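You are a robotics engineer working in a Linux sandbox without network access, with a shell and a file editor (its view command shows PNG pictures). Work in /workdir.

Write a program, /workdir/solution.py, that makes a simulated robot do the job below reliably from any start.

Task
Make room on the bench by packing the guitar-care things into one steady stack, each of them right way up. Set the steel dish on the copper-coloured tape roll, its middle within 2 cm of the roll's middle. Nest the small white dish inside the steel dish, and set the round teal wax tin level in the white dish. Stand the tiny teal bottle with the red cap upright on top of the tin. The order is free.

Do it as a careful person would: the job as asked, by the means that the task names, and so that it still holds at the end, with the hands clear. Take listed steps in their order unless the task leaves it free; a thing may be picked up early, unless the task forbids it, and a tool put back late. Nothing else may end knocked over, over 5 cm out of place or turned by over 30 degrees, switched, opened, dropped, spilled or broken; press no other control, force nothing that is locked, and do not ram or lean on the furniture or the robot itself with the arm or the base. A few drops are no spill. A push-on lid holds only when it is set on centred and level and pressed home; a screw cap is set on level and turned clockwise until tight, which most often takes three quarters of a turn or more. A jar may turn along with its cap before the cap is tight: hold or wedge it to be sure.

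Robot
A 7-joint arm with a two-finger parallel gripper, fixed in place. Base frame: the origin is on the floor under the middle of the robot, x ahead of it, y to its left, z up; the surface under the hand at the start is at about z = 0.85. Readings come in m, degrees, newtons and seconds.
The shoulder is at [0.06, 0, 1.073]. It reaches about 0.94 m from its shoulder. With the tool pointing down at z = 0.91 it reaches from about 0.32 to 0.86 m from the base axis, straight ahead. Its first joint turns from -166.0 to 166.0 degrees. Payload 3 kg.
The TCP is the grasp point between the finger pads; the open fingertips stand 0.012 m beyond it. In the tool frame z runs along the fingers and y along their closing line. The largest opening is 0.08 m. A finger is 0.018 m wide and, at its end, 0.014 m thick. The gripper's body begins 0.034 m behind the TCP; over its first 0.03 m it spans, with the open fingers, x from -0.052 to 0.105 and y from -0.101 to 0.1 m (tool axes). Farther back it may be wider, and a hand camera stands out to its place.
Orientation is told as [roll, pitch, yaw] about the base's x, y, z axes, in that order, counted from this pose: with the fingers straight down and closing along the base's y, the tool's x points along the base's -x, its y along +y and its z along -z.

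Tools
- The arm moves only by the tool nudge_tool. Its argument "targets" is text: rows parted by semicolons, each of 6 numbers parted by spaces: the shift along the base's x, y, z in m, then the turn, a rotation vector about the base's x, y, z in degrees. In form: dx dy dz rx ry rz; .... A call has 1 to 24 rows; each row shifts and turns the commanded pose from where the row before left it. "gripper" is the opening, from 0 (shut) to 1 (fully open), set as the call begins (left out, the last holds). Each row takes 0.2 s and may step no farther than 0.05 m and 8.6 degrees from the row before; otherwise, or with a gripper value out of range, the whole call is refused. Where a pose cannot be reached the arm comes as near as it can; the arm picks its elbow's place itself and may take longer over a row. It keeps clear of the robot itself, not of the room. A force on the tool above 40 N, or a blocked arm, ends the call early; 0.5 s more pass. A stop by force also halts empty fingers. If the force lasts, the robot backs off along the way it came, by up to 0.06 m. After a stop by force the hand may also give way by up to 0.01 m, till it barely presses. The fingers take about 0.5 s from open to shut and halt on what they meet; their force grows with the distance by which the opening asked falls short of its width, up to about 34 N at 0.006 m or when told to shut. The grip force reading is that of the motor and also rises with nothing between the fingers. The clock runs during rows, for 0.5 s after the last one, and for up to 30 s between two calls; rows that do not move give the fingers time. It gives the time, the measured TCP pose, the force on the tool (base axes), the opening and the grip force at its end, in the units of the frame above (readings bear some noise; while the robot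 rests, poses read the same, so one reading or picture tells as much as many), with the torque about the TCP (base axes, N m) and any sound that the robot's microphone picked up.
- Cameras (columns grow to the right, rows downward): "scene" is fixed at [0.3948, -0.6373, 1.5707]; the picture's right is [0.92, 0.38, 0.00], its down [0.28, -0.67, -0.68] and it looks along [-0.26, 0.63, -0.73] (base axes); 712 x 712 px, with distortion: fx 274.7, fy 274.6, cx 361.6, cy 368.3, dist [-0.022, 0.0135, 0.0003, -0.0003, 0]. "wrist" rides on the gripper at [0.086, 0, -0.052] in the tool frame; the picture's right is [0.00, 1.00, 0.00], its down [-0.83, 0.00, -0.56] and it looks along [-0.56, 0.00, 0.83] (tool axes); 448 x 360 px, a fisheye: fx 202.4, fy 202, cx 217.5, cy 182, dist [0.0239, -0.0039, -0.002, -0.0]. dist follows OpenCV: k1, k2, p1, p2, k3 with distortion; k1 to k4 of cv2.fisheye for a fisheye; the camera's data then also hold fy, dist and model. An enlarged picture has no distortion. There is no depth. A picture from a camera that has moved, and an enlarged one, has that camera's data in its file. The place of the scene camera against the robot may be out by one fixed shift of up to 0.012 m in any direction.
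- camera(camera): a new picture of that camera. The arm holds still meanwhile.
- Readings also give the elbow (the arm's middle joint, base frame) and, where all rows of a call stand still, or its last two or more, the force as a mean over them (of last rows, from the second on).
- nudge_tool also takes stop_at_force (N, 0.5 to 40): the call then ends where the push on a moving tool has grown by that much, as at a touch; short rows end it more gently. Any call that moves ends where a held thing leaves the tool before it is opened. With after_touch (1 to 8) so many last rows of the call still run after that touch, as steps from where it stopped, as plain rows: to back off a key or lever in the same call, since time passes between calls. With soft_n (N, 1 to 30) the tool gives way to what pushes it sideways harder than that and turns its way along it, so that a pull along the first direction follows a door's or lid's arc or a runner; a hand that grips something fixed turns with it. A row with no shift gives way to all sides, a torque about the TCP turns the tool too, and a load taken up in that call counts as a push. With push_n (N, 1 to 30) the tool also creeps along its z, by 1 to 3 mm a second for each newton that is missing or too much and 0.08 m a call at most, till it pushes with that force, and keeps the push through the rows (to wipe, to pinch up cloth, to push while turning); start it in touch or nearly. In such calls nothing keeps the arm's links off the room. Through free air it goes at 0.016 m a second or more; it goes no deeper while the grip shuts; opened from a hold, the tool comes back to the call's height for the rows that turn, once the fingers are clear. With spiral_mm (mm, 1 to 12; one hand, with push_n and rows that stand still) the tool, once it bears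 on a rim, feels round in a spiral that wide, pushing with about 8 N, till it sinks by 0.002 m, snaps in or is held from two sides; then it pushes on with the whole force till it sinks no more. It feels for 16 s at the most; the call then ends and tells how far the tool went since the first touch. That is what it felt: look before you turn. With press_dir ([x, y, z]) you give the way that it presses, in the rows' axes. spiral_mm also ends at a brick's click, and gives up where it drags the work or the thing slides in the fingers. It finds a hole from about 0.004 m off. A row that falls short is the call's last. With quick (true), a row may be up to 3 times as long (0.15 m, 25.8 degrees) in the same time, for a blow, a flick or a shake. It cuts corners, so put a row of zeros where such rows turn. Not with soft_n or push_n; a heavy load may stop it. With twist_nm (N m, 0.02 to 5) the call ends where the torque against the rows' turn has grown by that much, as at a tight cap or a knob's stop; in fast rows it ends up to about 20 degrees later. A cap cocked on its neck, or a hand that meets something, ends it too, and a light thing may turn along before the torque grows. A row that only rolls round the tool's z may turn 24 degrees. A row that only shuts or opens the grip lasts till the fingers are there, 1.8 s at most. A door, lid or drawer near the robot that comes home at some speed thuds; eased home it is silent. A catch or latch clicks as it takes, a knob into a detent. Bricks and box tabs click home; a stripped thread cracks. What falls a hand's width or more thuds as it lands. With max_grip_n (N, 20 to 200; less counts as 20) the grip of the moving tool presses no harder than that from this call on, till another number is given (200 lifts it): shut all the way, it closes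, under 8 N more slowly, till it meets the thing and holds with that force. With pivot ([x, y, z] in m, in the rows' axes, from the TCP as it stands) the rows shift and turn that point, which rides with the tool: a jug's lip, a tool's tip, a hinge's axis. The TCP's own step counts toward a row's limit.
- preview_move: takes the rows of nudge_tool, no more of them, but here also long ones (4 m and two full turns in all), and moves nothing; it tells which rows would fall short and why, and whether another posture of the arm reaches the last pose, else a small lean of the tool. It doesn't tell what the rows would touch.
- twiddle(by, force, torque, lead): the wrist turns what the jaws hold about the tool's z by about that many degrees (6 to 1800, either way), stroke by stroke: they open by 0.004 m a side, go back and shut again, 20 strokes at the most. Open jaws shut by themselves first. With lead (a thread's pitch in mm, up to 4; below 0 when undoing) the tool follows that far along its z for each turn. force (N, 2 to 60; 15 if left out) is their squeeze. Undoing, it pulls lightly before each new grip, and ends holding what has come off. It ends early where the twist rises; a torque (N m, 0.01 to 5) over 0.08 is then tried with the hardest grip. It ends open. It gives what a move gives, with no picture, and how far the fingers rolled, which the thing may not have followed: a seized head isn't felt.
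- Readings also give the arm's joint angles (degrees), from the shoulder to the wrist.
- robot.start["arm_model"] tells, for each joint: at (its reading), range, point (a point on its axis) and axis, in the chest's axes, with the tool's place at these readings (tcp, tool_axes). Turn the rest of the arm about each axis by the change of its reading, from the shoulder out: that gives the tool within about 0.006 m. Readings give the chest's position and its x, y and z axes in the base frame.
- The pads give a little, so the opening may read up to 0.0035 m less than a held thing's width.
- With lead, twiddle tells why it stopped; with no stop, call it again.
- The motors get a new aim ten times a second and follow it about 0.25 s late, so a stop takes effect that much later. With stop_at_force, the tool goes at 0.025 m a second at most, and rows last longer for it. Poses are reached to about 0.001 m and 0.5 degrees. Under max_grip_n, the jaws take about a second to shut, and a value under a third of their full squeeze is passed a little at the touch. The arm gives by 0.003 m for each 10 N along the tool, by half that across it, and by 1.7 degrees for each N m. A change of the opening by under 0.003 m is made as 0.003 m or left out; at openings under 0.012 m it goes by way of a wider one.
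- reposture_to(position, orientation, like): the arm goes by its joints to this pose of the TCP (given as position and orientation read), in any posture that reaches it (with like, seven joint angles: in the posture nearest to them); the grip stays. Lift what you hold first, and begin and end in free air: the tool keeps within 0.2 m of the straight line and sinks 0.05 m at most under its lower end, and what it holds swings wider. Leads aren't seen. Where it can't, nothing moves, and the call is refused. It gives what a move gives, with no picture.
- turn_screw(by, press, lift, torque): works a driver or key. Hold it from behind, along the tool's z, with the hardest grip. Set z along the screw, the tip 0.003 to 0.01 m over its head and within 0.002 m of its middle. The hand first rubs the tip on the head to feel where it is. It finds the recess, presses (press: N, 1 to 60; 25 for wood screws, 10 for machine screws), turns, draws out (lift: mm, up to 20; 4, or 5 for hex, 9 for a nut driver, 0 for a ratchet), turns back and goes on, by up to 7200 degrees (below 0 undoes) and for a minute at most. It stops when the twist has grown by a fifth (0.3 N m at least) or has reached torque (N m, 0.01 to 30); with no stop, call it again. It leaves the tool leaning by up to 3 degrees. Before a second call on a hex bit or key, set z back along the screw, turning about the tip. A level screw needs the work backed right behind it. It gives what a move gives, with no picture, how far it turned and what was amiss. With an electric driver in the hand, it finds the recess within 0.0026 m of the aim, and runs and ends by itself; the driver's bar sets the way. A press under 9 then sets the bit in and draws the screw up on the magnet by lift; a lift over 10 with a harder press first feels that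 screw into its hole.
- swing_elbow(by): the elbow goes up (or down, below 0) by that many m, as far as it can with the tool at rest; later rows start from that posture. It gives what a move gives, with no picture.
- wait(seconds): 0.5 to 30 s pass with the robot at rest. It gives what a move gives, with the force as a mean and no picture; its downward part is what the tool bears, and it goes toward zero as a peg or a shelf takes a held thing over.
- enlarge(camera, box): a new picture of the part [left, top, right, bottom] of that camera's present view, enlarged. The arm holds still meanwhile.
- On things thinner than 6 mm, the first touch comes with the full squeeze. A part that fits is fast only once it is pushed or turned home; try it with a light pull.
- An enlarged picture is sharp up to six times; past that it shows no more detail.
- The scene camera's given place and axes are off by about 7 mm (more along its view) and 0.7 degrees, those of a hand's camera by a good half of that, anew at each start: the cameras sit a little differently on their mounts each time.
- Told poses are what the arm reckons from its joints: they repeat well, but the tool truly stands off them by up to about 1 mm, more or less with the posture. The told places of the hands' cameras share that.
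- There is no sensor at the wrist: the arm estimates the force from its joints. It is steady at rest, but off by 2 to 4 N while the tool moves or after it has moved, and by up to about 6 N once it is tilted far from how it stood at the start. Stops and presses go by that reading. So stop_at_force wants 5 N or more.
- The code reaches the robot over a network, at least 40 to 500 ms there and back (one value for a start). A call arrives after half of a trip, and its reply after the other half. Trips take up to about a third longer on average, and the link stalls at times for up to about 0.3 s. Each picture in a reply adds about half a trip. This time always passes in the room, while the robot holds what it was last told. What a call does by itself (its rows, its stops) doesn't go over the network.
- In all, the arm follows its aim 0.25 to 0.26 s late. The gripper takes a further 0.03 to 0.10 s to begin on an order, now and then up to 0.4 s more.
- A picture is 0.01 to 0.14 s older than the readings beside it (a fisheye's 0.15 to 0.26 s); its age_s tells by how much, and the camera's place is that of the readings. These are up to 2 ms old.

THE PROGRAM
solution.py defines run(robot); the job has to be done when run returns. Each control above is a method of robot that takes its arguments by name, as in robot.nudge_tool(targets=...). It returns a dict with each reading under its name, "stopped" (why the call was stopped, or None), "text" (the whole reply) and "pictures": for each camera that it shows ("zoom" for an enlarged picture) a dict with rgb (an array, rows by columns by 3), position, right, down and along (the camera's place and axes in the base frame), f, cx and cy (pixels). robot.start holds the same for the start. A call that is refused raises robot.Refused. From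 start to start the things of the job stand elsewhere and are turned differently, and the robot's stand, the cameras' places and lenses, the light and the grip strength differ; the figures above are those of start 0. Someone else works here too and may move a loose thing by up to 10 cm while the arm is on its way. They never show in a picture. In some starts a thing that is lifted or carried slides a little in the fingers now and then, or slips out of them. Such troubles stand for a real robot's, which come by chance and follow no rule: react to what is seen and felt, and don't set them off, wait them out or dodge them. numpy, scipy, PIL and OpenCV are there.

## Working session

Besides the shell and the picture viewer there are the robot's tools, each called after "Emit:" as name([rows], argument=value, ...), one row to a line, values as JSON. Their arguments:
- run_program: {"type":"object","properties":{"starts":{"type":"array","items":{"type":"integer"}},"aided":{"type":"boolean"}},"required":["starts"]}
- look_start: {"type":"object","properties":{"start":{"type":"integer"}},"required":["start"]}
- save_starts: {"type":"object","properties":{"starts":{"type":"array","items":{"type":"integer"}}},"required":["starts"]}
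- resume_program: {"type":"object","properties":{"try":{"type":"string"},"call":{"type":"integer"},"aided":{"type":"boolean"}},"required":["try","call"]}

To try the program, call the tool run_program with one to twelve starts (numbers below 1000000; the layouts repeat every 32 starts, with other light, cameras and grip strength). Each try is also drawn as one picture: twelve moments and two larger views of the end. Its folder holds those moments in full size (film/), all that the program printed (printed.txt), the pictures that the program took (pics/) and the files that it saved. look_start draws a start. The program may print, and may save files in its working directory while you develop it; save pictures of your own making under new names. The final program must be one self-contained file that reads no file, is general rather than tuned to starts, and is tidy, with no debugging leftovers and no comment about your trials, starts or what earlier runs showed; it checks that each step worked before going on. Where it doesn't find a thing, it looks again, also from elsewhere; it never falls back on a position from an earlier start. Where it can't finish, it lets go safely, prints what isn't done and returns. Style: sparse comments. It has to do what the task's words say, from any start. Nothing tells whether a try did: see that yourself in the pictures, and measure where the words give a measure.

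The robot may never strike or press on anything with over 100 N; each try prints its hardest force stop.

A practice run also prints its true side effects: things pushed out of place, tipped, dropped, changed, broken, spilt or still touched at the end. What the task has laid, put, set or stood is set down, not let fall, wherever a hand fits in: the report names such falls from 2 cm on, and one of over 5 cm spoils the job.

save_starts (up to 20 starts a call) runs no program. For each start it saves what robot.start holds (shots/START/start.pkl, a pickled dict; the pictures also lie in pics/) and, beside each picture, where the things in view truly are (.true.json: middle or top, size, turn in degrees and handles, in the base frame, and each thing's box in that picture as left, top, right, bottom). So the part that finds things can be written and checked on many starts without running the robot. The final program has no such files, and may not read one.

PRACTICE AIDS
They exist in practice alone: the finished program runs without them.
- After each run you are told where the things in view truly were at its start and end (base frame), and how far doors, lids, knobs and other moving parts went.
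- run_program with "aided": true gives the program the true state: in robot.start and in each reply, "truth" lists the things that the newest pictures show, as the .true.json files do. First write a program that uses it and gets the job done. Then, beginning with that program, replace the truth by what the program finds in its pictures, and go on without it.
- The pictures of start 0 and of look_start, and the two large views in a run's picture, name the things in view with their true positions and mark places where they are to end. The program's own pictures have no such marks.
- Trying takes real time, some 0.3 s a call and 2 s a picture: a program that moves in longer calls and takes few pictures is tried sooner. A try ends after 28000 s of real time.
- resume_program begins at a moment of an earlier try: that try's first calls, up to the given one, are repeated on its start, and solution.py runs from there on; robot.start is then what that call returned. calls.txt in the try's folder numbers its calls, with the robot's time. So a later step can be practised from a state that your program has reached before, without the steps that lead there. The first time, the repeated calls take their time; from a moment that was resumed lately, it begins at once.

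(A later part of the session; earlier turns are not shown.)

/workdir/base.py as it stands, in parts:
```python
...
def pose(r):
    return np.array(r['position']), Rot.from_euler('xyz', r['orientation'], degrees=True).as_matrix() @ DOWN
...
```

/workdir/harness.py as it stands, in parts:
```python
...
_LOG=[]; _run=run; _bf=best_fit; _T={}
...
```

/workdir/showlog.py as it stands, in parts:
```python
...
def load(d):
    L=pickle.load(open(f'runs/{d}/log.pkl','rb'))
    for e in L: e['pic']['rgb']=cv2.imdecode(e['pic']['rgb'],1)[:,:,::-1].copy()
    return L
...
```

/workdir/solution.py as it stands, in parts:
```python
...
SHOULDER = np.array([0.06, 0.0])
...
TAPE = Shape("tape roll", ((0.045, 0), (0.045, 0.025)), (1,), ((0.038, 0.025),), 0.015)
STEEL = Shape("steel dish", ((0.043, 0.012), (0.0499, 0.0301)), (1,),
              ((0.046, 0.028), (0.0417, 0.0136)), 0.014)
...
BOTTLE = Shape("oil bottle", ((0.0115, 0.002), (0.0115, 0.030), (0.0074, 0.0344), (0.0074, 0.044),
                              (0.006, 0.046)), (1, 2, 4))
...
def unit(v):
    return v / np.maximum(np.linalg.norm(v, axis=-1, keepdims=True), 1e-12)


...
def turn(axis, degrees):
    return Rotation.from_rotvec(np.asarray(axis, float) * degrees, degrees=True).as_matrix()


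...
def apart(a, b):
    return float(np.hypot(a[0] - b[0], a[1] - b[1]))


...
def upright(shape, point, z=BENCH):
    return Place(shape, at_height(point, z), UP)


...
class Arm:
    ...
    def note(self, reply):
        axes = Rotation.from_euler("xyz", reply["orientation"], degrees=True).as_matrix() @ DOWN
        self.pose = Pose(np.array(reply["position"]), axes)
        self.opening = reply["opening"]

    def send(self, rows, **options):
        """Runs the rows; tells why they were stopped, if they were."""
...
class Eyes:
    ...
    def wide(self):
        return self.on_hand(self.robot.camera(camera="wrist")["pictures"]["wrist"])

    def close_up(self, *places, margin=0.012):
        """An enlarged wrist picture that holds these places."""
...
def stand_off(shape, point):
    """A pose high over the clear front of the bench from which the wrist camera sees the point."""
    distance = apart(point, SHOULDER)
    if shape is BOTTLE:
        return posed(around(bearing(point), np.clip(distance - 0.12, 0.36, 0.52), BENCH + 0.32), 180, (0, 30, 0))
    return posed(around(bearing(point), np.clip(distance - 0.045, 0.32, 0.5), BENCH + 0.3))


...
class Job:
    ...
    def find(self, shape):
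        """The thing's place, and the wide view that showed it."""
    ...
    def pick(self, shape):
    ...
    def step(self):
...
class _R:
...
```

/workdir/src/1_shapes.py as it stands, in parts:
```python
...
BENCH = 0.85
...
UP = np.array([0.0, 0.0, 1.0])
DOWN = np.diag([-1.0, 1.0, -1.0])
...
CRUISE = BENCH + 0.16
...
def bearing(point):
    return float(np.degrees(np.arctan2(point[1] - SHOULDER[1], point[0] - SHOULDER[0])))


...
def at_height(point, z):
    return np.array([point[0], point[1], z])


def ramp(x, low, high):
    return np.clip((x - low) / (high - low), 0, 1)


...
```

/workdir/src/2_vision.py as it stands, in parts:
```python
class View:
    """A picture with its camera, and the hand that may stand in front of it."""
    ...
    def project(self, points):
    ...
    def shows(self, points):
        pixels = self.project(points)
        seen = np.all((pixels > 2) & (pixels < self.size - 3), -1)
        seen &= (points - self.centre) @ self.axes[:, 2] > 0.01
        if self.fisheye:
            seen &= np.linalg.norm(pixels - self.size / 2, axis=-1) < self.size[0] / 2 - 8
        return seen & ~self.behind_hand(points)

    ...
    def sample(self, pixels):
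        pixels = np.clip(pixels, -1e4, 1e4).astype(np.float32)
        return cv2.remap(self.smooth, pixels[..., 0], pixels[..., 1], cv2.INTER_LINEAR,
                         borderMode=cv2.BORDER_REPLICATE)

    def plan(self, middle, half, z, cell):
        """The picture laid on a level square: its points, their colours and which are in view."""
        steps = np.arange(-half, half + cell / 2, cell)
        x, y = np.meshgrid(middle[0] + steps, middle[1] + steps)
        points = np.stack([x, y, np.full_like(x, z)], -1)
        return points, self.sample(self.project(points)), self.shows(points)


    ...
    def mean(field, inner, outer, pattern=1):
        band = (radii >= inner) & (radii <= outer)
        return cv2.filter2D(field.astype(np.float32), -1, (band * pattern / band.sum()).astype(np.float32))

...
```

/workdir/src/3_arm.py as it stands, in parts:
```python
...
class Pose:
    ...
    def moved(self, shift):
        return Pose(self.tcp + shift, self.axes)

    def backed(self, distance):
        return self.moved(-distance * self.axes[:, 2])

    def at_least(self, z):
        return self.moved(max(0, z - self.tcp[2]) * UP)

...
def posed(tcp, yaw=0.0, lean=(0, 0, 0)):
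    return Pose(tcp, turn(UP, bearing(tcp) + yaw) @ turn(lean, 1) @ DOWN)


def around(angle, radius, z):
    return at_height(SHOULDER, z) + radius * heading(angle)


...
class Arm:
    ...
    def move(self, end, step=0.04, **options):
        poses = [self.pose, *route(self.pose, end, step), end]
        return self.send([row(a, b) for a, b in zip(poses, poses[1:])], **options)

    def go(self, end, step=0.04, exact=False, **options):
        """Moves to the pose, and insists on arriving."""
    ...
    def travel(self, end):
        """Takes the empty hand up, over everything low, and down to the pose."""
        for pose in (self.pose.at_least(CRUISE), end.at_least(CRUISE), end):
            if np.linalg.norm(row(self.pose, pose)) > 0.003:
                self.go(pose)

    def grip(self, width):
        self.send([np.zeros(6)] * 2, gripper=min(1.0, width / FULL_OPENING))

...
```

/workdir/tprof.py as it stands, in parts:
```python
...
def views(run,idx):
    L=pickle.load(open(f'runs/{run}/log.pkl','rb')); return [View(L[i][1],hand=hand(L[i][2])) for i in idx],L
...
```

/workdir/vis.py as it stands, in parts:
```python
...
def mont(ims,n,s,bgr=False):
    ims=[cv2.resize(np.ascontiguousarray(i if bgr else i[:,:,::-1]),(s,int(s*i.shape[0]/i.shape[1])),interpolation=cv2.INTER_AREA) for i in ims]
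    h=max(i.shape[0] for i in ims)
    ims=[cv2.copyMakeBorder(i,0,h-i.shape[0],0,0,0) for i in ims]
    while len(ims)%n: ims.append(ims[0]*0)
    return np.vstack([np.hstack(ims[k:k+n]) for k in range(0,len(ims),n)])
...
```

View /workdir/v/m.png

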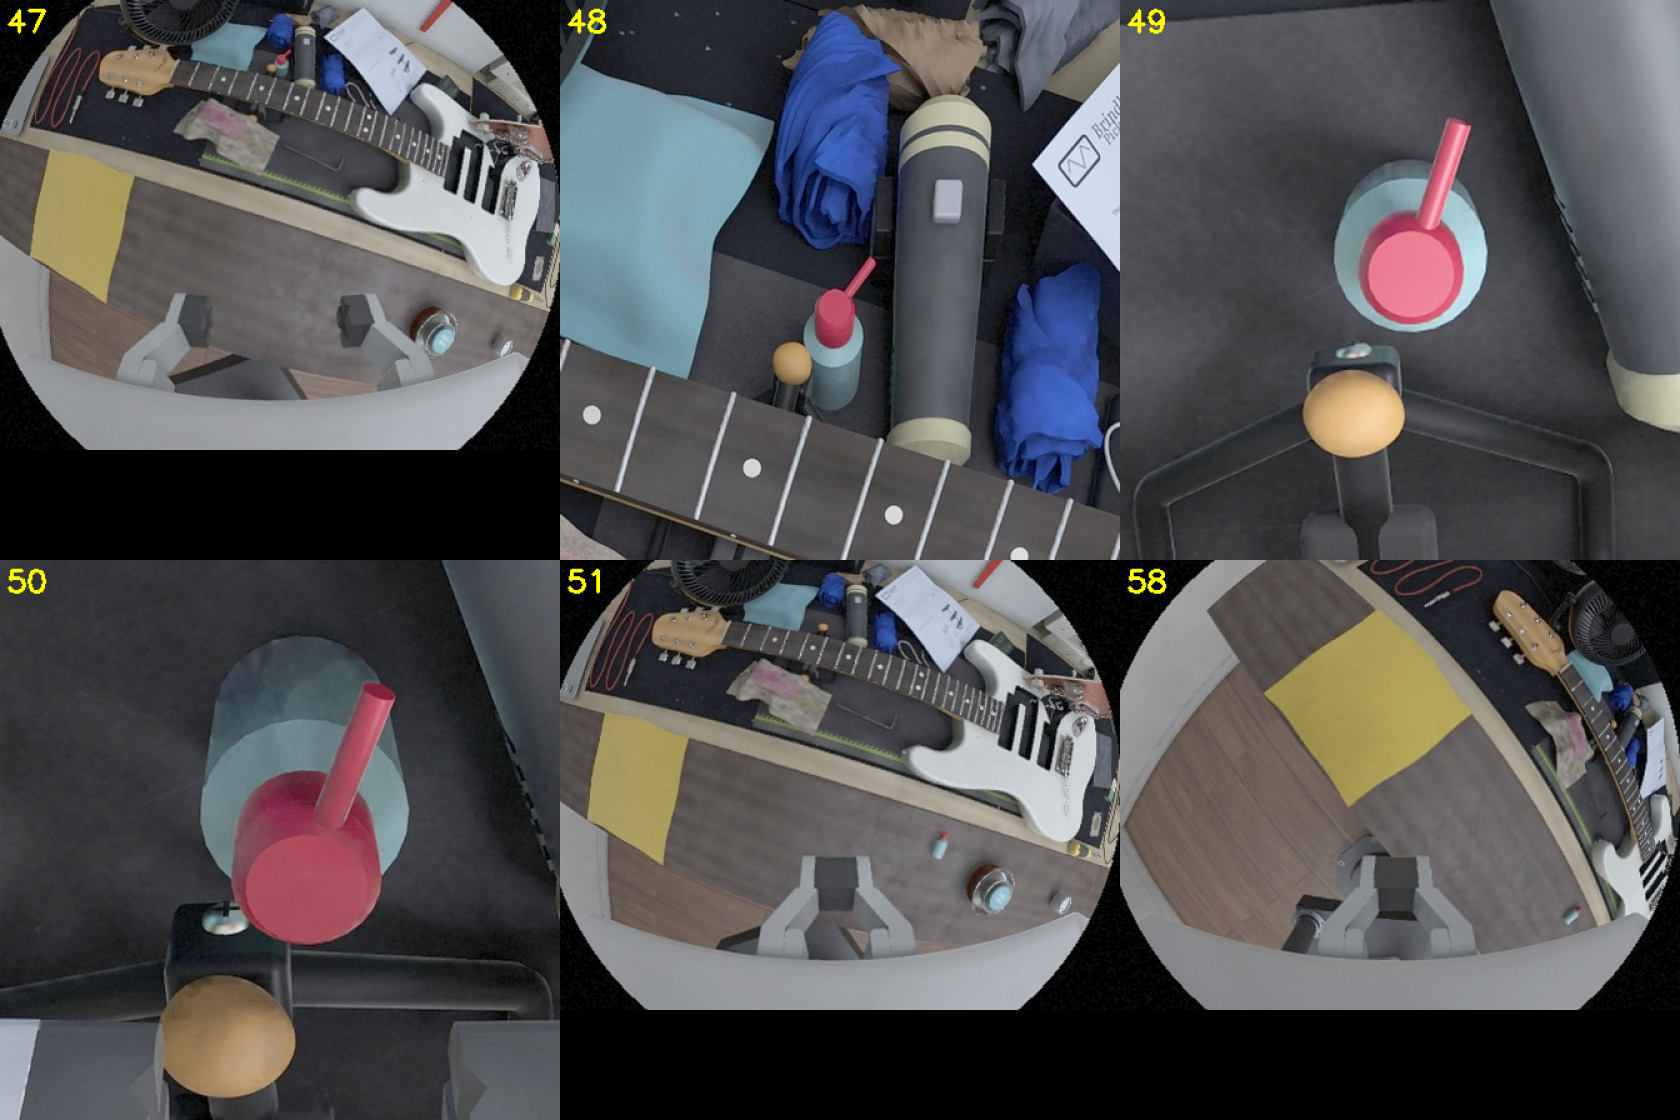

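```bash
cd /workdir; cat src/1_shapes.py src/2_vision.py src/3_arm.py > solution.py; cat >> solution.py <<'E'

def run(robot):
    arm=Arm(robot)
    def truth(name):
        for cam in ('wrist','scene'):
            for t in robot.camera(camera=cam)['truth']:
                if t['name']==name: return t
    for k in range(5):
        t=truth('wax tin')
        if t is None or t['tilt']>10: print('lost',t); return
        c=np.array(t['centre'])
        for _ in range(2):
            g=posed(at_height(c,BENCH+0.016),60)
            arm.grip(0.07); arm.travel(g.backed(0.05)); c=np.array(truth('wax tin')['centre'])
        g=posed(at_height(c,BENCH+0.016),60)
        arm.go(g.backed(0.04)); arm.go(g,stop_at_force=7); arm.grip(0)
        up=g.moved(0.07*UP); far=posed(around(bearing(c)-45,0.45,up.tcp[2]),60)
        try:
            for p in (up,far,up):
                arm.go(p,0.02); t=truth('wax tin')
                print(k,'held',np.round((np.array(t['centre'])-arm.pose.tcp)@arm.pose.axes*1000,1),t['tilt'],arm.opening)
            arm.move(g,0.004,stop_at_force=5)
        except Setback as e: print(k,'FELL',e,arm.pose.tcp)
        arm.grip(0.07); arm.move(arm.pose.at_least(CRUISE))
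E
```

```text
(no output)
```

Emit:
run_program(starts=[15,31,10], aided=true)

```text
start 15: the program ran to its end; ended at 133 s after 98 calls; force stops 0; side effects: none; picture: runs/012_start15/film.png
truly, at the start (base frame, m): steel parts dish middle [0.27, 0.451, 0.865], turned -117.0 degrees; roll of copper tape middle [0.604, 0.421, 0.862], turned -138.0 degrees; small oil dish middle [0.006, 0.53, 0.864], turned 156.0 degrees; wax tin middle [0.07, 0.413, 0.865], turned -25.0 degrees; small oil bottle middle [0.058, 0.869, 0.878], turned 0.0 degrees; truss rod wrench middle [0.156, 0.736, 0.858], turned 0.0 degrees; grey ruled work mat middle [0.3, 0.785, 0.854], turned 0.0 degrees; electric guitar middle [0.209, 0.802, 0.885], turned 0.0 degrees; stained rag middle [0.004, 0.728, 0.88], its own corners [[-0.088, 0.711, 0.854], [0.084, 0.677, 0.855], [0.093, 0.75, 0.857], [-0.056, 0.778, 0.853]], 71% lying open
truly, at the end (base frame, m): steel parts dish middle [0.27, 0.451, 0.865], turned -117.0 degrees; roll of copper tape middle [0.604, 0.421, 0.862], turned -138.0 degrees; small oil dish middle [0.006, 0.53, 0.864], turned 156.0 degrees; wax tin middle [0.089, 0.422, 0.865], turned -74.0 degrees; small oil bottle middle [0.058, 0.869, 0.878], turned 0.0 degrees; stained rag middle [0.004, 0.728, 0.88], its own corners [[-0.088, 0.711, 0.854], [0.084, 0.677, 0.855], [0.093, 0.75, 0.857], [-0.056, 0.778, 0.853]], 71% lying open; truss rod wrench middle [0.156, 0.736, 0.858], turned 0.0 degrees; yellow duster middle [-0.268, 0.492, 0.851], its own corners [[-0.405, 0.358, 0.851], [-0.145, 0.354, 0.851], [-0.138, 0.617, 0.851], [-0.398, 0.621, 0.851]], 100% lying open; neck rest middle [0.048, 0.8, 0.877], turned 0.0 degrees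; felt polishing wheel middle [0.115, 0.817, 0.867], turned to -0.0 degrees (shut 0.0, open 360.0); low e tuning key middle [-0.162, 0.742, 0.884], turned to 0.0 degrees (shut 0.0, open 360.0); grey ruled work mat middle [0.3, 0.785, 0.854], turned 0.0 degrees
truly, parts that move: low e tuning key turns from 0 (shut) to 360 (open) degrees: 0 at the start, 0 to 0 on the way, 0 at the end; felt polishing wheel turns from 0 (shut) to 360 (open) degrees: -0 at the start, -0 to -0 on the way, -0 at the end; a string tuning key turns from 0 (shut) to 360 (open) degrees: 0 at the start, 0 to 0 on the way, 0 at the end
0 held [0.1 0.1 1.3] 0 0.0471
0 held [-0.2  0.5  1.7] 1 0.0471
0 held [-0.5  0.3  1.6] 0 0.0471
1 held [-0.6  0.3  1.7] 1 0.0471
1 held [-0.7 -0.4  1.2] 0 0.0471
1 held [-0.8  0.5  1.1] 0 0.0471
2 held [-0.4 -0.   0.5] 0 0.0471
2 held [ 0.3 -0.1  0.9] 0 0.0471
2 held [0.2 0.3 0.4] 1 0.0471
3 FELL stopped in row 5: the held thing left the tool; the commanded pose is now the measured one [0.0703 0.4168 0.9371]
4 FELL stopped in row 4: the held thing left the tool; the commanded pose is now the measured one [0.0897 0.4238 0.9335]

start 31: the program ran to its end; ended at 163 s after 110 calls; force stops 0; side effects: none; picture: runs/012_start31/film.png
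truly, at the start (base frame, m): steel parts dish middle [0.335, 0.276, 0.865], turned -63.0 degrees; roll of copper tape middle [0.479, 0.088, 0.862], turned -70.0 degrees; small oil dish middle [0.28, 0.412, 0.864], turned 161.0 degrees; wax tin middle [0.051, 0.513, 0.865], turned -8.0 degrees; small oil bottle middle [0.443, 0.715, 0.878], turned -45.0 degrees; white plug adapter middle [0.672, -0.035, 0.875], turned -45.0 degrees; electric guitar middle [0.503, 0.56, 0.885], turned -45.0 degrees; loaded pickguard middle [0.787, 0.395, 1.034], turned -39.0 degrees
truly, at the end (base frame, m): steel parts dish middle [0.335, 0.276, 0.865], turned -63.0 degrees; roll of copper tape middle [0.479, 0.088, 0.862], turned -70.0 degrees; small oil dish middle [0.28, 0.412, 0.864], turned 161.0 degrees; wax tin middle [0.051, 0.513, 0.865], turned -8.0 degrees; small oil bottle middle [0.443, 0.715, 0.878], turned -45.0 degrees; yellow duster middle [-0.054, 0.679, 0.851], its own corners [[-0.246, 0.681, 0.851], [-0.064, 0.494, 0.851], [0.127, 0.675, 0.851], [-0.055, 0.862, 0.851]], 100% lying open; stained rag middle [0.305, 0.653, 0.88], its own corners [[0.229, 0.706, 0.854], [0.326, 0.561, 0.855], [0.384, 0.606, 0.857], [0.299, 0.732, 0.853]], 71% lying open; maple offcut middle [0.307, 0.666, 0.88], turned -55.0 degrees; low e tuning key middle [0.198, 0.781, 0.884], turned to 0.0 degrees (shut 0.0, open 360.0); a string tuning key middle [0.175, 0.809, 0.884], turned to 0.0 degrees (shut 0.0, open 360.0); d string tuning key middle [0.152, 0.837, 0.884], turned to 0.0 degrees (shut 0.0, open 360.0); neck rest middle [0.387, 0.673, 0.877], turned -45.0 degrees; truss rod wrench middle [0.419, 0.552, 0.858], turned -45.0 degrees; guitar lead plug, guitar end middle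 [0.054, 0.896, 0.859], turned -45.0 degrees; black bench mat middle [0.352, 0.754, 0.851], turned -45.0 degrees; high e tuning key middle [0.28, 0.863, 0.884], turned to -0.0 degrees (shut 0.0, open 360.0)
truly, parts that move: low e tuning key turns from 0 (shut) to 360 (open) degrees: 0 at the start, 0 to 0 on the way, 0 at the end; a string tuning key turns from 0 (shut) to 360 (open) degrees: 0 at the start, 0 to 0 on the way, 0 at the end; d string tuning key turns from 0 (shut) to 360 (open) degrees: 0 at the start, 0 to 0 on the way, 0 at the end; high e tuning key turns from 0 (shut) to 360 (open) degrees: -0 at the start, -0 to -0 on the way, -0 at the end; b string tuning key turns from 0 (shut) to 360 (open) degrees: -0 at the start, -0 to -0 on the way, -0 at the end
0 held [-0.7  0.3  0.4] 0 0.0473
0 held [-0.3  0.4 -0. ] 0 0.0473
0 held [-0.  -0.2 -0.4] 0 0.0473
1 held [ 0.2 -0.1  1.5] 0 0.0473
1 held [ 0.4 -0.2  1.4] 0 0.0473
1 held [0.1 0.  1.2] 0 0.0473
2 held [ 0.2 -0.1  0.6] 1 0.0473
2 held [-0.3  0.3  1.3] 1 0.0473
2 held [0.1 0.2 0.8] 1 0.0473
3 held [0.9 0.1 0.6] 0 0.0473
3 held [ 1.5 -0.1  0.8] 0 0.0473
3 held [1.1 0.7 0.9] 0 0.0473
4 held [-0.2  0.2  0.6] 1 0.0473
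4 held [-0.2 -0.1  0.6] 0 0.0473
4 held [-0.3 -0.1  0.8] 0 0.0473

start 10: the program ran to its end; ended at 155 s after 110 calls; force stops 0; side effects: none; picture: runs/012_start10/film.png
truly, at the start (base frame, m): steel parts dish middle [0.42, 0.023, 0.865], turned -33.0 degrees; roll of copper tape middle [0.542, -0.072, 0.862], turned 100.0 degrees; small oil dish middle [0.376, 0.27, 0.864], turned 142.0 degrees; wax tin middle [0.328, 0.165, 0.865], turned -6.0 degrees; small oil bottle middle [0.479, 0.609, 0.878], turned -45.0 degrees; stained rag middle [0.34, 0.547, 0.88], its own corners [[0.264, 0.6, 0.854], [0.361, 0.455, 0.855], [0.419, 0.5, 0.857], [0.334, 0.625, 0.853]], 71% lying open; neck rest middle [0.423, 0.567, 0.877], turned -45.0 degrees; low e tuning key middle [0.233, 0.675, 0.884], turned to 0.0 degrees (shut 0.0, open 360.0); fan rotor middle [0.387, 0.763, 0.985], turned to -0.0 degrees (shut 0.0, open 360.0); fan head middle [0.387, 0.764, 0.985], turned to 0.0 degrees (shut -20.0, open 20.0); a string tuning key middle [0.21, 0.703, 0.884], turned to 0.0 degrees (shut 0.0, open 360.0); truss rod wrench middle [0.454, 0.446, 0.858], turned -45.0 degrees; black bench mat middle [0.388, 0.648, 0.851], turned -45.0 degrees; felt polishing wheel middle [0.482, 0.532, 0.867], turned to -0.0 degrees (shut 0.0, open 360.0); d string tuning key middle [0.188, 0.731, 0.884], turned to 0.0 degrees (shut 0.0, open 360.0); rotary tool switch middle [0.531, 0.621, 0.903], slid to 0.0 (shut 0.0, open 0.008)
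truly, at the end (base frame, m): steel parts dish middle [0.42, 0.023, 0.865], turned -33.0 degrees; roll of copper tape middle [0.542, -0.072, 0.862], turned 100.0 degrees; small oil dish middle [0.376, 0.27, 0.864], turned 142.0 degrees; wax tin middle [0.328, 0.163, 0.865], turned -6.0 degrees; small oil bottle middle [0.479, 0.609, 0.878], turned -45.0 degrees; truss rod wrench middle [0.454, 0.446, 0.858], turned -45.0 degrees; grey ruled work mat middle [0.59, 0.378, 0.854], turned -45.0 degrees; stained rag middle [0.34, 0.547, 0.88], its own corners [[0.264, 0.6, 0.854], [0.361, 0.455, 0.855], [0.419, 0.5, 0.857], [0.334, 0.625, 0.853]], 71% lying open; electric guitar middle [0.538, 0.454, 0.885], turned -45.0 degrees; felt polishing wheel middle [0.482, 0.532, 0.867], turned to -0.0 degrees (shut 0.0, open 360.0); shim packet middle [0.609, 0.445, 0.858], turned -25.0 degrees; neck rest middle [0.423, 0.567, 0.877], turned -45.0 degrees; low e string end middle [0.753, 0.151, 0.905]; a string end middle [0.755, 0.151, 0.905]; d string end middle [0.757, 0.152, 0.906]; white wire offcut middle [0.596, 0.49, 0.865]
truly, parts that move: low e tuning key turns from 0 (shut) to 360 (open) degrees: 0 at the start, 0 to 0 on the way, 0 at the end; fan rotor turns from 0 (shut) to 360 (open) degrees: -0 at the start, -0 to -0 on the way, -0 at the end; fan head turns from -20 (shut) to 20 (open) degrees: 0 at the start, 0 to 0 on the way, 0 at the end; a string tuning key turns from 0 (shut) to 360 (open) degrees: 0 at the start, 0 to 0 on the way, 0 at the end; felt polishing wheel turns from 0 (shut) to 360 (open) degrees: -0 at the start, -0 to -0 on the way, -0 at the end; d string tuning key turns from 0 (shut) to 360 (open) degrees: 0 at the start, 0 to 0 on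 the way, 0 at the end; rotary tool switch slides from 0 (shut) to 8 (open) mm: 0 at the start, 0 to 0 on the way, 0 at the end
0 held [ 0.1  0.3 -0.1] 1 0.047
0 held [ 0.1 -0.1  0. ] 0 0.047
0 held [-0.2  0.4  0.7] 1 0.047
1 held [ 0.6 -0.1  0.7] 0 0.047
1 held [ 0.9 -0.   0.5] 0 0.047
1 held [1.1 0.2 0.7] 0 0.047
2 held [-0.7 -0.1  0.7] 1 0.047
2 held [-0.2 -0.2  0.9] 1 0.047
2 held [ 0.  -0.3  1.1] 1 0.047
3 held [ 0.  -0.2  1.1] 0 0.047
3 held [-0.2 -0.2  0.7] 1 0.047
3 held [-0.1 -0.4  0.5] 0 0.047
4 held [ 0.4 -0.2  0.5] 0 0.047
4 held [-0.4  0.1  0.9] 0 0.047
4 held [0.3 0.  0.9] 0 0.047
```

```bash
cd /workdir; cp -r src src_v1; cat src/*.py harness.py > solution.py; cat >> solution.py <<'E'

def _survey(job,point,pose,tag):
    job.arm.travel(pose)
    for s in ((0,0,0),(0,0.05,0),(0.05,0,0)):
        job.arm.go(pose.moved(turn(UP,bearing(point)+180)@np.array(s)))
        job.eyes.close_up(upright(BOTTLE,point),margin=0.15); _LOG[-1]['tag']=tag; _LOG[-1]['point']=point
        job.eyes.wide(); _LOG[-1]['tag']=tag+'w'; _LOG[-1]['point']=point
def _run(robot):
    job=Job(robot); arm=job.arm
    job.step()
    _survey(job,job.stack[0].foot,stand_off(TAPE,job.stack[0].foot),'tape')
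    p,_=job.find(STEEL); _survey(job,p.foot,stand_off(TAPE,p.foot),'steel')
    r=robot.swing_elbow(by=0.3); print(r['elbow'])
    arm.note(r)
    job.pick(BOTTLE)
    k=int(round(robot.start['position'][0]*1e4))%4; k=_K.get(round(job.last_seen[BOTTLE].foot[0],1),k)
    back=-unit(arm.pose.axes[:,2]*[1,1,0]); g=arm.pose
    arm.go(g.moved(0.05*UP),0.02)
    if k: arm.go(g.moved(0.068*UP),0.02); arm.go(g.moved(0.068*UP+back*[0,0.04,0.12,0.3][k]),0.025)
    arm.send([np.r_[back*0.02 if k else 0.01*UP,0,0,0]]*2,gripper=0.6)
    arm.grip(0.08)
    point=at_height(arm.pose.tcp,BENCH)
    _survey(job,point,posed(around(bearing(point),apart(point,SHOULDER)-0.1,BENCH+0.22),180,(0,20,0)),'drop%d'%k)
_K={0.1:0,0.4:1,0.5:2}
E
sed -i 's/^def run(robot):\n    try/X/' solution.py; python3 -c "import solution"; python3 - <<'E'
from bench import truth
import numpy as np
for i in range(32):
    b=truth(i).get('small oil bottle')
    if b: print(i,b['centre'][:2],round(np.hypot(b['centre'][0]-0.06,b['centre'][1]),2),end=' | ')
E
```

```text
0 [0.514, 0.644] 0.79 | 1 [0.819, 0.142] 0.77 | 2 [0.655, 0.573] 0.83 | 3 [0.479, 0.609] 0.74 | 4 [0.514, 0.644] 0.79 | 5 [0.208, 0.819] 0.83 | 6 [0.208, 0.819] 0.83 | 7 [0.443, 0.715] 0.81 | 8 [0.819, 0.142] 0.77 | 9 [0.108, 0.819] 0.82 | 10 [0.479, 0.609] 0.74 | 12 [0.479, 0.68] 0.8 | 13 [0.158, 0.769] 0.78 | 14 [0.408, 0.68] 0.76 | 15 [0.058, 0.869] 0.87 | 16 [0.258, 0.769] 0.79 | 17 [0.158, 0.769] 0.78 | 18 [0.408, 0.68] 0.76 | 19 [0.108, 0.819] 0.82 | 20 [0.644, -0.443] 0.73 | 21 [0.158, 0.769] 0.78 | 22 [0.478, 0.68] 0.8 | 23 [0.479, 0.68] 0.8 | 24 [0.258, 0.769] 0.79 | 25 [0.479, 0.609] 0.74 | 26 [0.443, 0.644] 0.75 | 27 [0.443, 0.715] 0.81 | 28 [0.479, 0.68] 0.8 | 29 [0.719, 0.142] 0.67 | 30 [0.443, 0.644] 0.75 | 31 [0.443, 0.715] 0.81 | 
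```

```bash
cd /workdir; sed -i 's/_K={0.1:0,0.4:1,0.5:2}/_K={0.1:0,0.4:1,0.5:2,0.7:3}/' solution.py; sed -i "s/^def run(robot):\$/def run(robot):/" solution.py; python3 - <<'E'
s=open('solution.py').read()
s=s.replace("""def run(robot):
    try: _run(_R(robot))
    except Exception: print(_tb.format_exc())
""","""def run(robot):
    import io,contextlib
    b=io.StringIO()
    with contextlib.redirect_stdout(b):
        try: _run(_R(robot))
        except Exception: print(_tb.format_exc())
    open('trace.txt','w').write(b.getvalue()); print(b.getvalue()[-300:])
""")
open('solution.py','w').write(s)
E
python3 -c "import solution"
```

```text
(no output)
```

Emit:
run_program(starts=[9,14,0,29], aided=true)

```text
start 9: the program ran to its end; ended at 80 s after 70 calls; force stops 0; side effects: oil dropper was dropped, not set down; picture: runs/013_start9/film.png
truly, at the start (base frame, m): steel parts dish middle [0.432, 0.386, 0.865], turned 103.0 degrees; roll of copper tape middle [0.712, 0.425, 0.862], turned -83.0 degrees; small oil dish middle [0.164, 0.357, 0.864], turned -60.0 degrees; wax tin middle [0.247, 0.334, 0.865], turned -177.0 degrees; small oil bottle middle [0.108, 0.819, 0.878], turned 0.0 degrees; stained rag middle [0.054, 0.678, 0.88], its own corners [[-0.038, 0.661, 0.854], [0.134, 0.627, 0.855], [0.143, 0.7, 0.857], [-0.006, 0.728, 0.853]], 71% lying open; yellow duster middle [-0.218, 0.442, 0.851], its own corners [[-0.355, 0.308, 0.851], [-0.095, 0.304, 0.851], [-0.088, 0.567, 0.851], [-0.348, 0.571, 0.851]], 100% lying open; low e tuning key middle [-0.112, 0.692, 0.884], turned to 0.0 degrees (shut 0.0, open 360.0); a string tuning key middle [-0.148, 0.696, 0.884], turned to 0.0 degrees (shut 0.0, open 360.0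); neck rest middle [0.098, 0.75, 0.877], turned 0.0 degrees; neck screw middle [0.107, 0.73, 0.858], turned 31.0 degrees; d string tuning key middle [-0.184, 0.699, 0.884], turned to 0.0 degrees (shut 0.0, open 360.0); truss rod wrench middle [0.206, 0.686, 0.858], turned 0.0 degrees
truly, at the end (base frame, m): steel parts dish middle [0.432, 0.386, 0.865], turned 103.0 degrees; roll of copper tape middle [0.712, 0.425, 0.862], turned -83.0 degrees; small oil dish middle [0.164, 0.357, 0.864], turned -60.0 degrees; wax tin middle [0.247, 0.334, 0.865], turned -177.0 degrees; small oil bottle middle [0.108, 0.819, 0.878], turned 0.0 degrees; stained rag middle [0.054, 0.678, 0.88], its own corners [[-0.038, 0.661, 0.854], [0.134, 0.627, 0.855], [0.143, 0.7, 0.857], [-0.006, 0.728, 0.853]], 71% lying open; neck rest middle [0.098, 0.75, 0.877], turned 0.0 degrees; neck screw middle [0.107, 0.73, 0.858], turned 31.0 degrees; felt polishing wheel middle [0.165, 0.767, 0.867], turned to -0.0 degrees (shut 0.0, open 360.0); truss rod wrench middle [0.206, 0.686, 0.858], turned 0.0 degrees; rotary tool switch middle [0.136, 0.865, 0.903], slid to 0.0 (shut 0.0, open 0.008); black bench mat middle [0.016, 0.783, 0.851], turned 0.0 degrees; cordless rotary tool middle [0.142, 0.846, 0.881], turned -164.0 degrees; fan rotor middle [-0.066, 0.863, 0.985], turned to -0.0 degrees (shut 0.0, open 360.0); fan head middle [-0.067, 0.864, 0.985], turned to 0.0 degrees (shut -20.0, open 20.0); long blue microfibre cloth middle [0.194, 0.84, 0.869]
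truly, parts that move: low e tuning key turns from 0 (shut) to 360 (open) degrees: 0 at the start, 0 to 0 on the way, 0 at the end; a string tuning key turns from 0 (shut) to 360 (open) degrees: 0 at the start, 0 to 0 on the way, 0 at the end; d string tuning key turns from 0 (shut) to 360 (open) degrees: 0 at the start, 0 to 0 on the way, 0 at the end; felt polishing wheel turns from 0 (shut) to 360 (open) degrees: -0 at the start, -0 to -0 on the way, -0 at the end; fan rotor turns from 0 (shut) to 360 (open) degrees: -0 at the start, -0 to -0 on the way, -0 at the end; fan head turns from -20 (shut) to 20 (open) degrees: 0 at the start, 0 to 0 on the way, 0 at the end; rotary tool switch slides from 0 (shut) to 8 (open) mm: 0 at the start, 0 to 0 on the way, 0 at the end
0, 0.0, 43.0, -180.0]   
  #65 78.6 {} [0.1535, 0.7155, 1.0698] [0.0, 20.2, -93.5] op 0.0798 F [1.5, -0.8, -1.4] q [82.0, 21.0, 0.0, 97.0, 2.0, 42.0, -185.0]   
  #68 80.0 {} [0.1006, 0.6691, 1.0699] [-0.2, 20.0, -93.5] op 0.0798 F [0.8, -0.2, -1.6] q [84.0, 12.0, 2.0, 110.0, -0.0, 38.0, -180.0]

start 14: the program ran to its end; ended at 12 s after 8 calls; force stops 0; side effects: none; picture: runs/013_start14/film.png
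truly, at the start (base frame, m): steel parts dish middle [0.356, 0.291, 0.865], turned 141.0 degrees; roll of copper tape middle [0.53, 0.029, 0.862], turned 82.0 degrees; small oil dish middle [0.049, 0.475, 0.864], turned 128.0 degrees; wax tin middle [0.167, 0.52, 0.865], turned 70.0 degrees; small oil bottle middle [0.408, 0.68, 0.878], turned -45.0 degrees; electric guitar middle [0.467, 0.525, 0.885], turned -45.0 degrees; white plug adapter middle [0.636, -0.071, 0.875], turned -45.0 degrees; grey ruled work mat middle [0.52, 0.449, 0.854], turned -45.0 degrees; loaded pickguard middle [0.751, 0.36, 1.034], turned -39.0 degrees
truly, at the end (base frame, m): steel parts dish middle [0.356, 0.291, 0.865], turned 141.0 degrees; roll of copper tape middle [0.618, 0.019, 0.862], turned 83.0 degrees; small oil dish middle [0.049, 0.475, 0.864], turned 128.0 degrees; wax tin middle [0.167, 0.52, 0.865], turned 70.0 degrees; small oil bottle middle [0.408, 0.68, 0.878], turned -45.0 degrees; white plug adapter middle [0.636, -0.071, 0.875], turned -45.0 degrees; a string end middle [0.684, 0.222, 0.905]; d string end middle [0.686, 0.223, 0.906]; g string end middle [0.694, 0.221, 0.907]; b string end middle [0.697, 0.221, 0.907]; cross screwdriver middle [0.786, -0.027, 0.865], turned -43.0 degrees; neck plate middle [0.845, 0.025, 0.854], turned -33.0 degrees; electric guitar middle [0.467, 0.525, 0.885], turned -45.0 degrees; black bench mat middle [0.842, 0.237, 0.851], turned -45.0 degrees; grey foam block middle [0.895, 0.185, 0.869]; loaded pickguard middle [0.751, 0.36, 1.034], turned -39.0 degrees
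)
                                                                                                                    ~^^^^^^^^^^^^^
  File "solution.py", line 627, in calibrate
    raise Setback("the tape roll is no longer where it was")
<run_path>.Setback: the tape roll is no longer where it was

start 0: the program ran to its end; ended at 91 s after 76 calls; force stops 0; side effects: oil dropper tipped; oil dropper was dropped, not set down; picture: runs/013_start0/film.png
truly, at the start (base frame, m): steel parts dish middle [0.325, 0.33, 0.865], turned -64.0 degrees; roll of copper tape middle [0.503, 0.219, 0.862], turned -23.0 degrees; small oil dish middle [0.158, 0.372, 0.864], turned -134.0 degrees; wax tin middle [0.255, 0.482, 0.865], turned 23.0 degrees; small oil bottle middle [0.514, 0.644, 0.878], turned -45.0 degrees; stained rag middle [0.376, 0.582, 0.88], its own corners [[0.299, 0.635, 0.854], [0.397, 0.49, 0.855], [0.455, 0.535, 0.857], [0.369, 0.661, 0.853]], 71% lying open; low e tuning key middle [0.269, 0.71, 0.884], turned to 0.0 degrees (shut 0.0, open 360.0); neck rest middle [0.458, 0.602, 0.877], turned -45.0 degrees; a string tuning key middle [0.246, 0.738, 0.884], turned to 0.0 degrees (shut 0.0, open 360.0); truss rod wrench middle [0.49, 0.481, 0.858], turned -45.0 degrees; fan rotor middle [0.422, 0.798, 0.985], turned to -0.0 degrees (shut 0.0, open 360.0); fan head middle [0.422, 0.8, 0.985], turned to 0.0 degrees (shut -20.0, open 20.0); d string tuning key middle [0.223, 0.766, 0.884], turned to 0.0 degrees (shut 0.0, open 360.0); black bench mat middle [0.423, 0.683, 0.851], turned -45.0 degrees; yellow duster middle [0.016, 0.608, 0.851], its own corners [[-0.175, 0.61, 0.851], [0.007, 0.423, 0.851], [0.198, 0.604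, 0.851], [0.016, 0.791, 0.851]], 100% lying open; cordless rotary tool middle [0.557, 0.639, 0.881], turned 151.0 degrees
truly, at the end (base frame, m): steel parts dish middle [0.325, 0.33, 0.865], turned -64.0 degrees; roll of copper tape middle [0.503, 0.219, 0.862], turned -23.0 degrees; small oil dish middle [0.158, 0.372, 0.864], turned -134.0 degrees; wax tin middle [0.255, 0.482, 0.865], turned 23.0 degrees; small oil bottle middle [0.405, 0.535, 0.867], turned -28.0 degrees; stained rag middle [0.376, 0.581, 0.879], its own corners [[0.301, 0.634, 0.854], [0.399, 0.491, 0.855], [0.453, 0.541, 0.857], [0.373, 0.653, 0.853]], 70% lying open; truss rod wrench middle [0.49, 0.481, 0.858], turned -45.0 degrees; neck screw middle [0.451, 0.582, 0.858], turned -14.0 degrees; neck rest middle [0.458, 0.602, 0.877], turned -45.0 degrees; low e tuning key middle [0.269, 0.71, 0.884], turned to 0.0 degrees (shut 0.0, open 360.0); black bench mat middle [0.423, 0.683, 0.851], turned -45.0 degrees; grey ruled work mat middle [0.626, 0.414, 0.854], turned -45.0 degrees; cordless rotary tool middle [0.557, 0.639, 0.881], turned 151.0 degrees; a string tuning key middle [0.246, 0.738, 0.884], turned to 0.0 degrees (shut 0.0, open 360.0); white wire offcut middle [0.611, 0.549, 0.865]; long blue microfibre cloth middle [0.59, 0.599, 0.869]
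truly, parts that move: low e tuning key turns from 0 (shut) to 360 (open) degrees: 0 at the start, 0 to 0 on the way, 0 at the end; a string tuning key turns from 0 (shut) to 360 (open) degrees: 0 at the start, 0 to 0 on the way, 0 at the end; fan rotor turns from 0 (shut) to 360 (open) degrees: -0 at the start, -0 to -0 on the way, -0 at the end; fan head turns from -20 (shut) to 20 (open) degrees: 0 at the start, 0 to 0 on the way, 0 at the end; d string tuning key turns from 0 (shut) to 360 (open) degrees: 0 at the start, 0 to 0 on the way, 0 at the end; rotary tool switch slides from 0 (shut) to 8 (open) mm: 0 at the start, 0 to 0 on the way, 0 at the end
 33.0, -175.0]   
  #71 89.5 {} [0.3838, 0.4264, 1.07] [0.1, 20.2, -121.7] op 0.0797 F [1.9, 0.4, -1.5] q [76.0, -11.0, -23.0, 137.0, -5.0, 33.0, -182.0]   
  #74 91.0 {} [0.3154, 0.4093, 1.0701] [-0.1, 19.8, -121.9] op 0.0797 F [0.4, 0.0, -2.3] q [78.0, -21.0, -20.0, 146.0, -12.0, 34.0, -172.0]

start 29: the program ran to its end; ended at 101 s after 72 calls; force stops 0; side effects: oil dropper tipped; oil dropper was dropped, not set down; picture: runs/013_start29/film.png
truly, at the start (base frame, m): steel parts dish middle [0.394, -0.174, 0.865], turned -112.0 degrees; roll of copper tape middle [0.275, -0.368, 0.862], turned -166.0 degrees; small oil dish middle [0.318, 0.168, 0.864], turned -8.0 degrees; wax tin middle [0.407, 0.181, 0.865], turned 102.0 degrees; small oil bottle middle [0.719, 0.142, 0.878], turned -90.0 degrees
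truly, at the end (base frame, m): steel parts dish middle [0.394, -0.174, 0.865], turned -112.0 degrees; roll of copper tape middle [0.275, -0.368, 0.862], turned -166.0 degrees; small oil dish middle [0.318, 0.168, 0.864], turned -8.0 degrees; wax tin middle [0.407, 0.181, 0.865], turned 102.0 degrees; small oil bottle middle [0.419, 0.126, 0.862], turned 149.0 degrees; stained rag middle [0.578, 0.196, 0.88], its own corners [[0.561, 0.287, 0.854], [0.527, 0.116, 0.855], [0.6, 0.107, 0.857], [0.628, 0.256, 0.853]], 71% lying open; truss rod wrench middle [0.586, 0.044, 0.858], turned -90.0 degrees; neck screw middle [0.63, 0.143, 0.858], turned -59.0 degrees; neck rest middle [0.65, 0.152, 0.877], turned -90.0 degrees; felt polishing wheel middle [0.667, 0.085, 0.867], turned to -0.0 degrees (shut 0.0, open 360.0); yellow duster middle [0.342, 0.468, 0.851], its own corners [[0.208, 0.605, 0.851], [0.204, 0.345, 0.851], [0.467, 0.337, 0.851], [0.471, 0.598, 0.851]], 100% lying open
truly, parts that move: rotary tool switch slides from 0 (shut) to 8 (open) mm: 0 at the start, 0 to 0 on the way, 0 at the end; fan rotor turns from 0 (shut) to 360 (open) degrees: -0 at the start, -0 to -0 on the way, -0 at the end; fan head turns from -20 (shut) to 20 (open) degrees: 0 at the start, 0 to 0 on the way, 0 at the end; felt polishing wheel turns from 0 (shut) to 360 (open) degrees: -0 at the start, -0 to -0 on the way, -0 at the end; low e tuning key turns from 0 (shut) to 360 (open) degrees: 0 at the start, 0 to 0 on the way, 0 at the end; a string tuning key turns from 0 (shut) to 360 (open) degrees: 0 at the start, 0 to 0 on the way, 0 at the end; d string tuning key turns from 0 (shut) to 360 (open) degrees: 0 at the start, 0 to 0 on the way, 0 at the end
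ion.py", line 948, in _survey
    job.arm.go(pose.moved(turn(UP,bearing(point)+180)@np.array(s)))
    ~~~~~~~~~~^^^^^^^^^^^^^^^^^^^^^^^^^^^^^^^^^^^^^^^^^^^^^^^^^^^^^
  File "solution.py", line 534, in go
    raise Setback("the arm can't reach a pose")
<run_path>.Setback: the arm can't reach a pose
```

```bash
cd /workdir; cat > trel.py <<'E'
import sys,time; from showlog import *
exec(open('src/1_shapes.py').read()+open('src/2_vision.py').read()+open('src/3_arm.py').read())
def view(e):
    pose=Pose(np.array(e['pos']),Rotation.from_euler('xyz',e['ori'],degrees=True).as_matrix()@DOWN)
    return View(e['pic'],e['mount'],(pose,e['op']))
def relief(views,middle,half=0.17,cell=0.0015):
    first=views[0]
    ground,rgb,seen=first.plan(middle,half,BENCH+0.02,cell)
    levels=np.arange(BENCH-0.012,BENCH+0.12,0.003)
    blur=lambda a,s:cv2.GaussianBlur(a,(0,0),s)
    def detail(v,p):
        a=np.log(v.sample(v.project(p))+30); return a-blur(a,2.5)
    a=detail(first,ground); costs=[]; P=[]
    for z in levels:
        p=ground+(first.centre-ground)*(z-ground[0,0,2])/(first.centre[2]-ground[0,0,2]); P.append(p)
        c=0
        for v in views[1:]:
            b=detail(v,p)
            c=c+(blur(((a-b)**2).sum(-1),2)+1e-4)/(blur((a*a+b*b).sum(-1),2)+1e-4)
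        costs.append(c/(len(views)-1))
    costs=np.array(costs); k=costs.argmin(0); best=costs.min(0)
    rival=np.where(abs(np.arange(len(levels))[:,None,None]-k)>3,costs,9).min(0)
    pts=np.take_along_axis(np.array(P),k[None,:,:,None],0)[0]
    sure=(best<0.3)&(rival>1.5*best+0.05)&(k>0)&(k<len(levels)-1)
    for v in views: sure&=v.shows(pts)
    return rgb,pts,sure,best
if __name__=='__main__':
    ims=[]
    for d in sys.argv[1:]:
        L=load(d); tags=sorted({e.get('tag') for e in L if e.get('tag') and e['tag'][-1]!='w'})
        for t in tags:
            es=[e for e in L if e.get('tag')==t]
            if len(es)<3: continue
            t0=time.time(); rgb,pts,sure,best=relief([view(e) for e in es],es[0]['point']); print(d,t,time.time()-t0,sure.mean())
            h=cv2.applyColorMap((ramp(pts[...,2],0.84,0.94)*255).astype(np.uint8),cv2.COLORMAP_JET)*sure[...,None]
            ims+=[g(rgb)[::-1,:,::-1],h.astype(np.uint8)[::-1]]
    cv2.imwrite('v/m.png',mont(ims,4,420,True))
E
python3 trel.py 013_start9 013_start0 013_start29
```

```text
013_start9 drop0 1.49656081199646 0.6357533087103724
013_start9 steel 1.26692795753479 0.12592336103416435
013_start9 tape 1.2692761421203613 0.24395967990150816
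013_start0 drop2 0.8995842933654785 0.5388004001231148
013_start0 steel 0.8610994815826416 0.26294629116651275
013_start0 tape 0.9503087997436523 0.20067713142505386
013_start29 steel 0.830883264541626 0.32581178824253615
013_start29 tape 0.8240432739257812 0.08087103724222838
```

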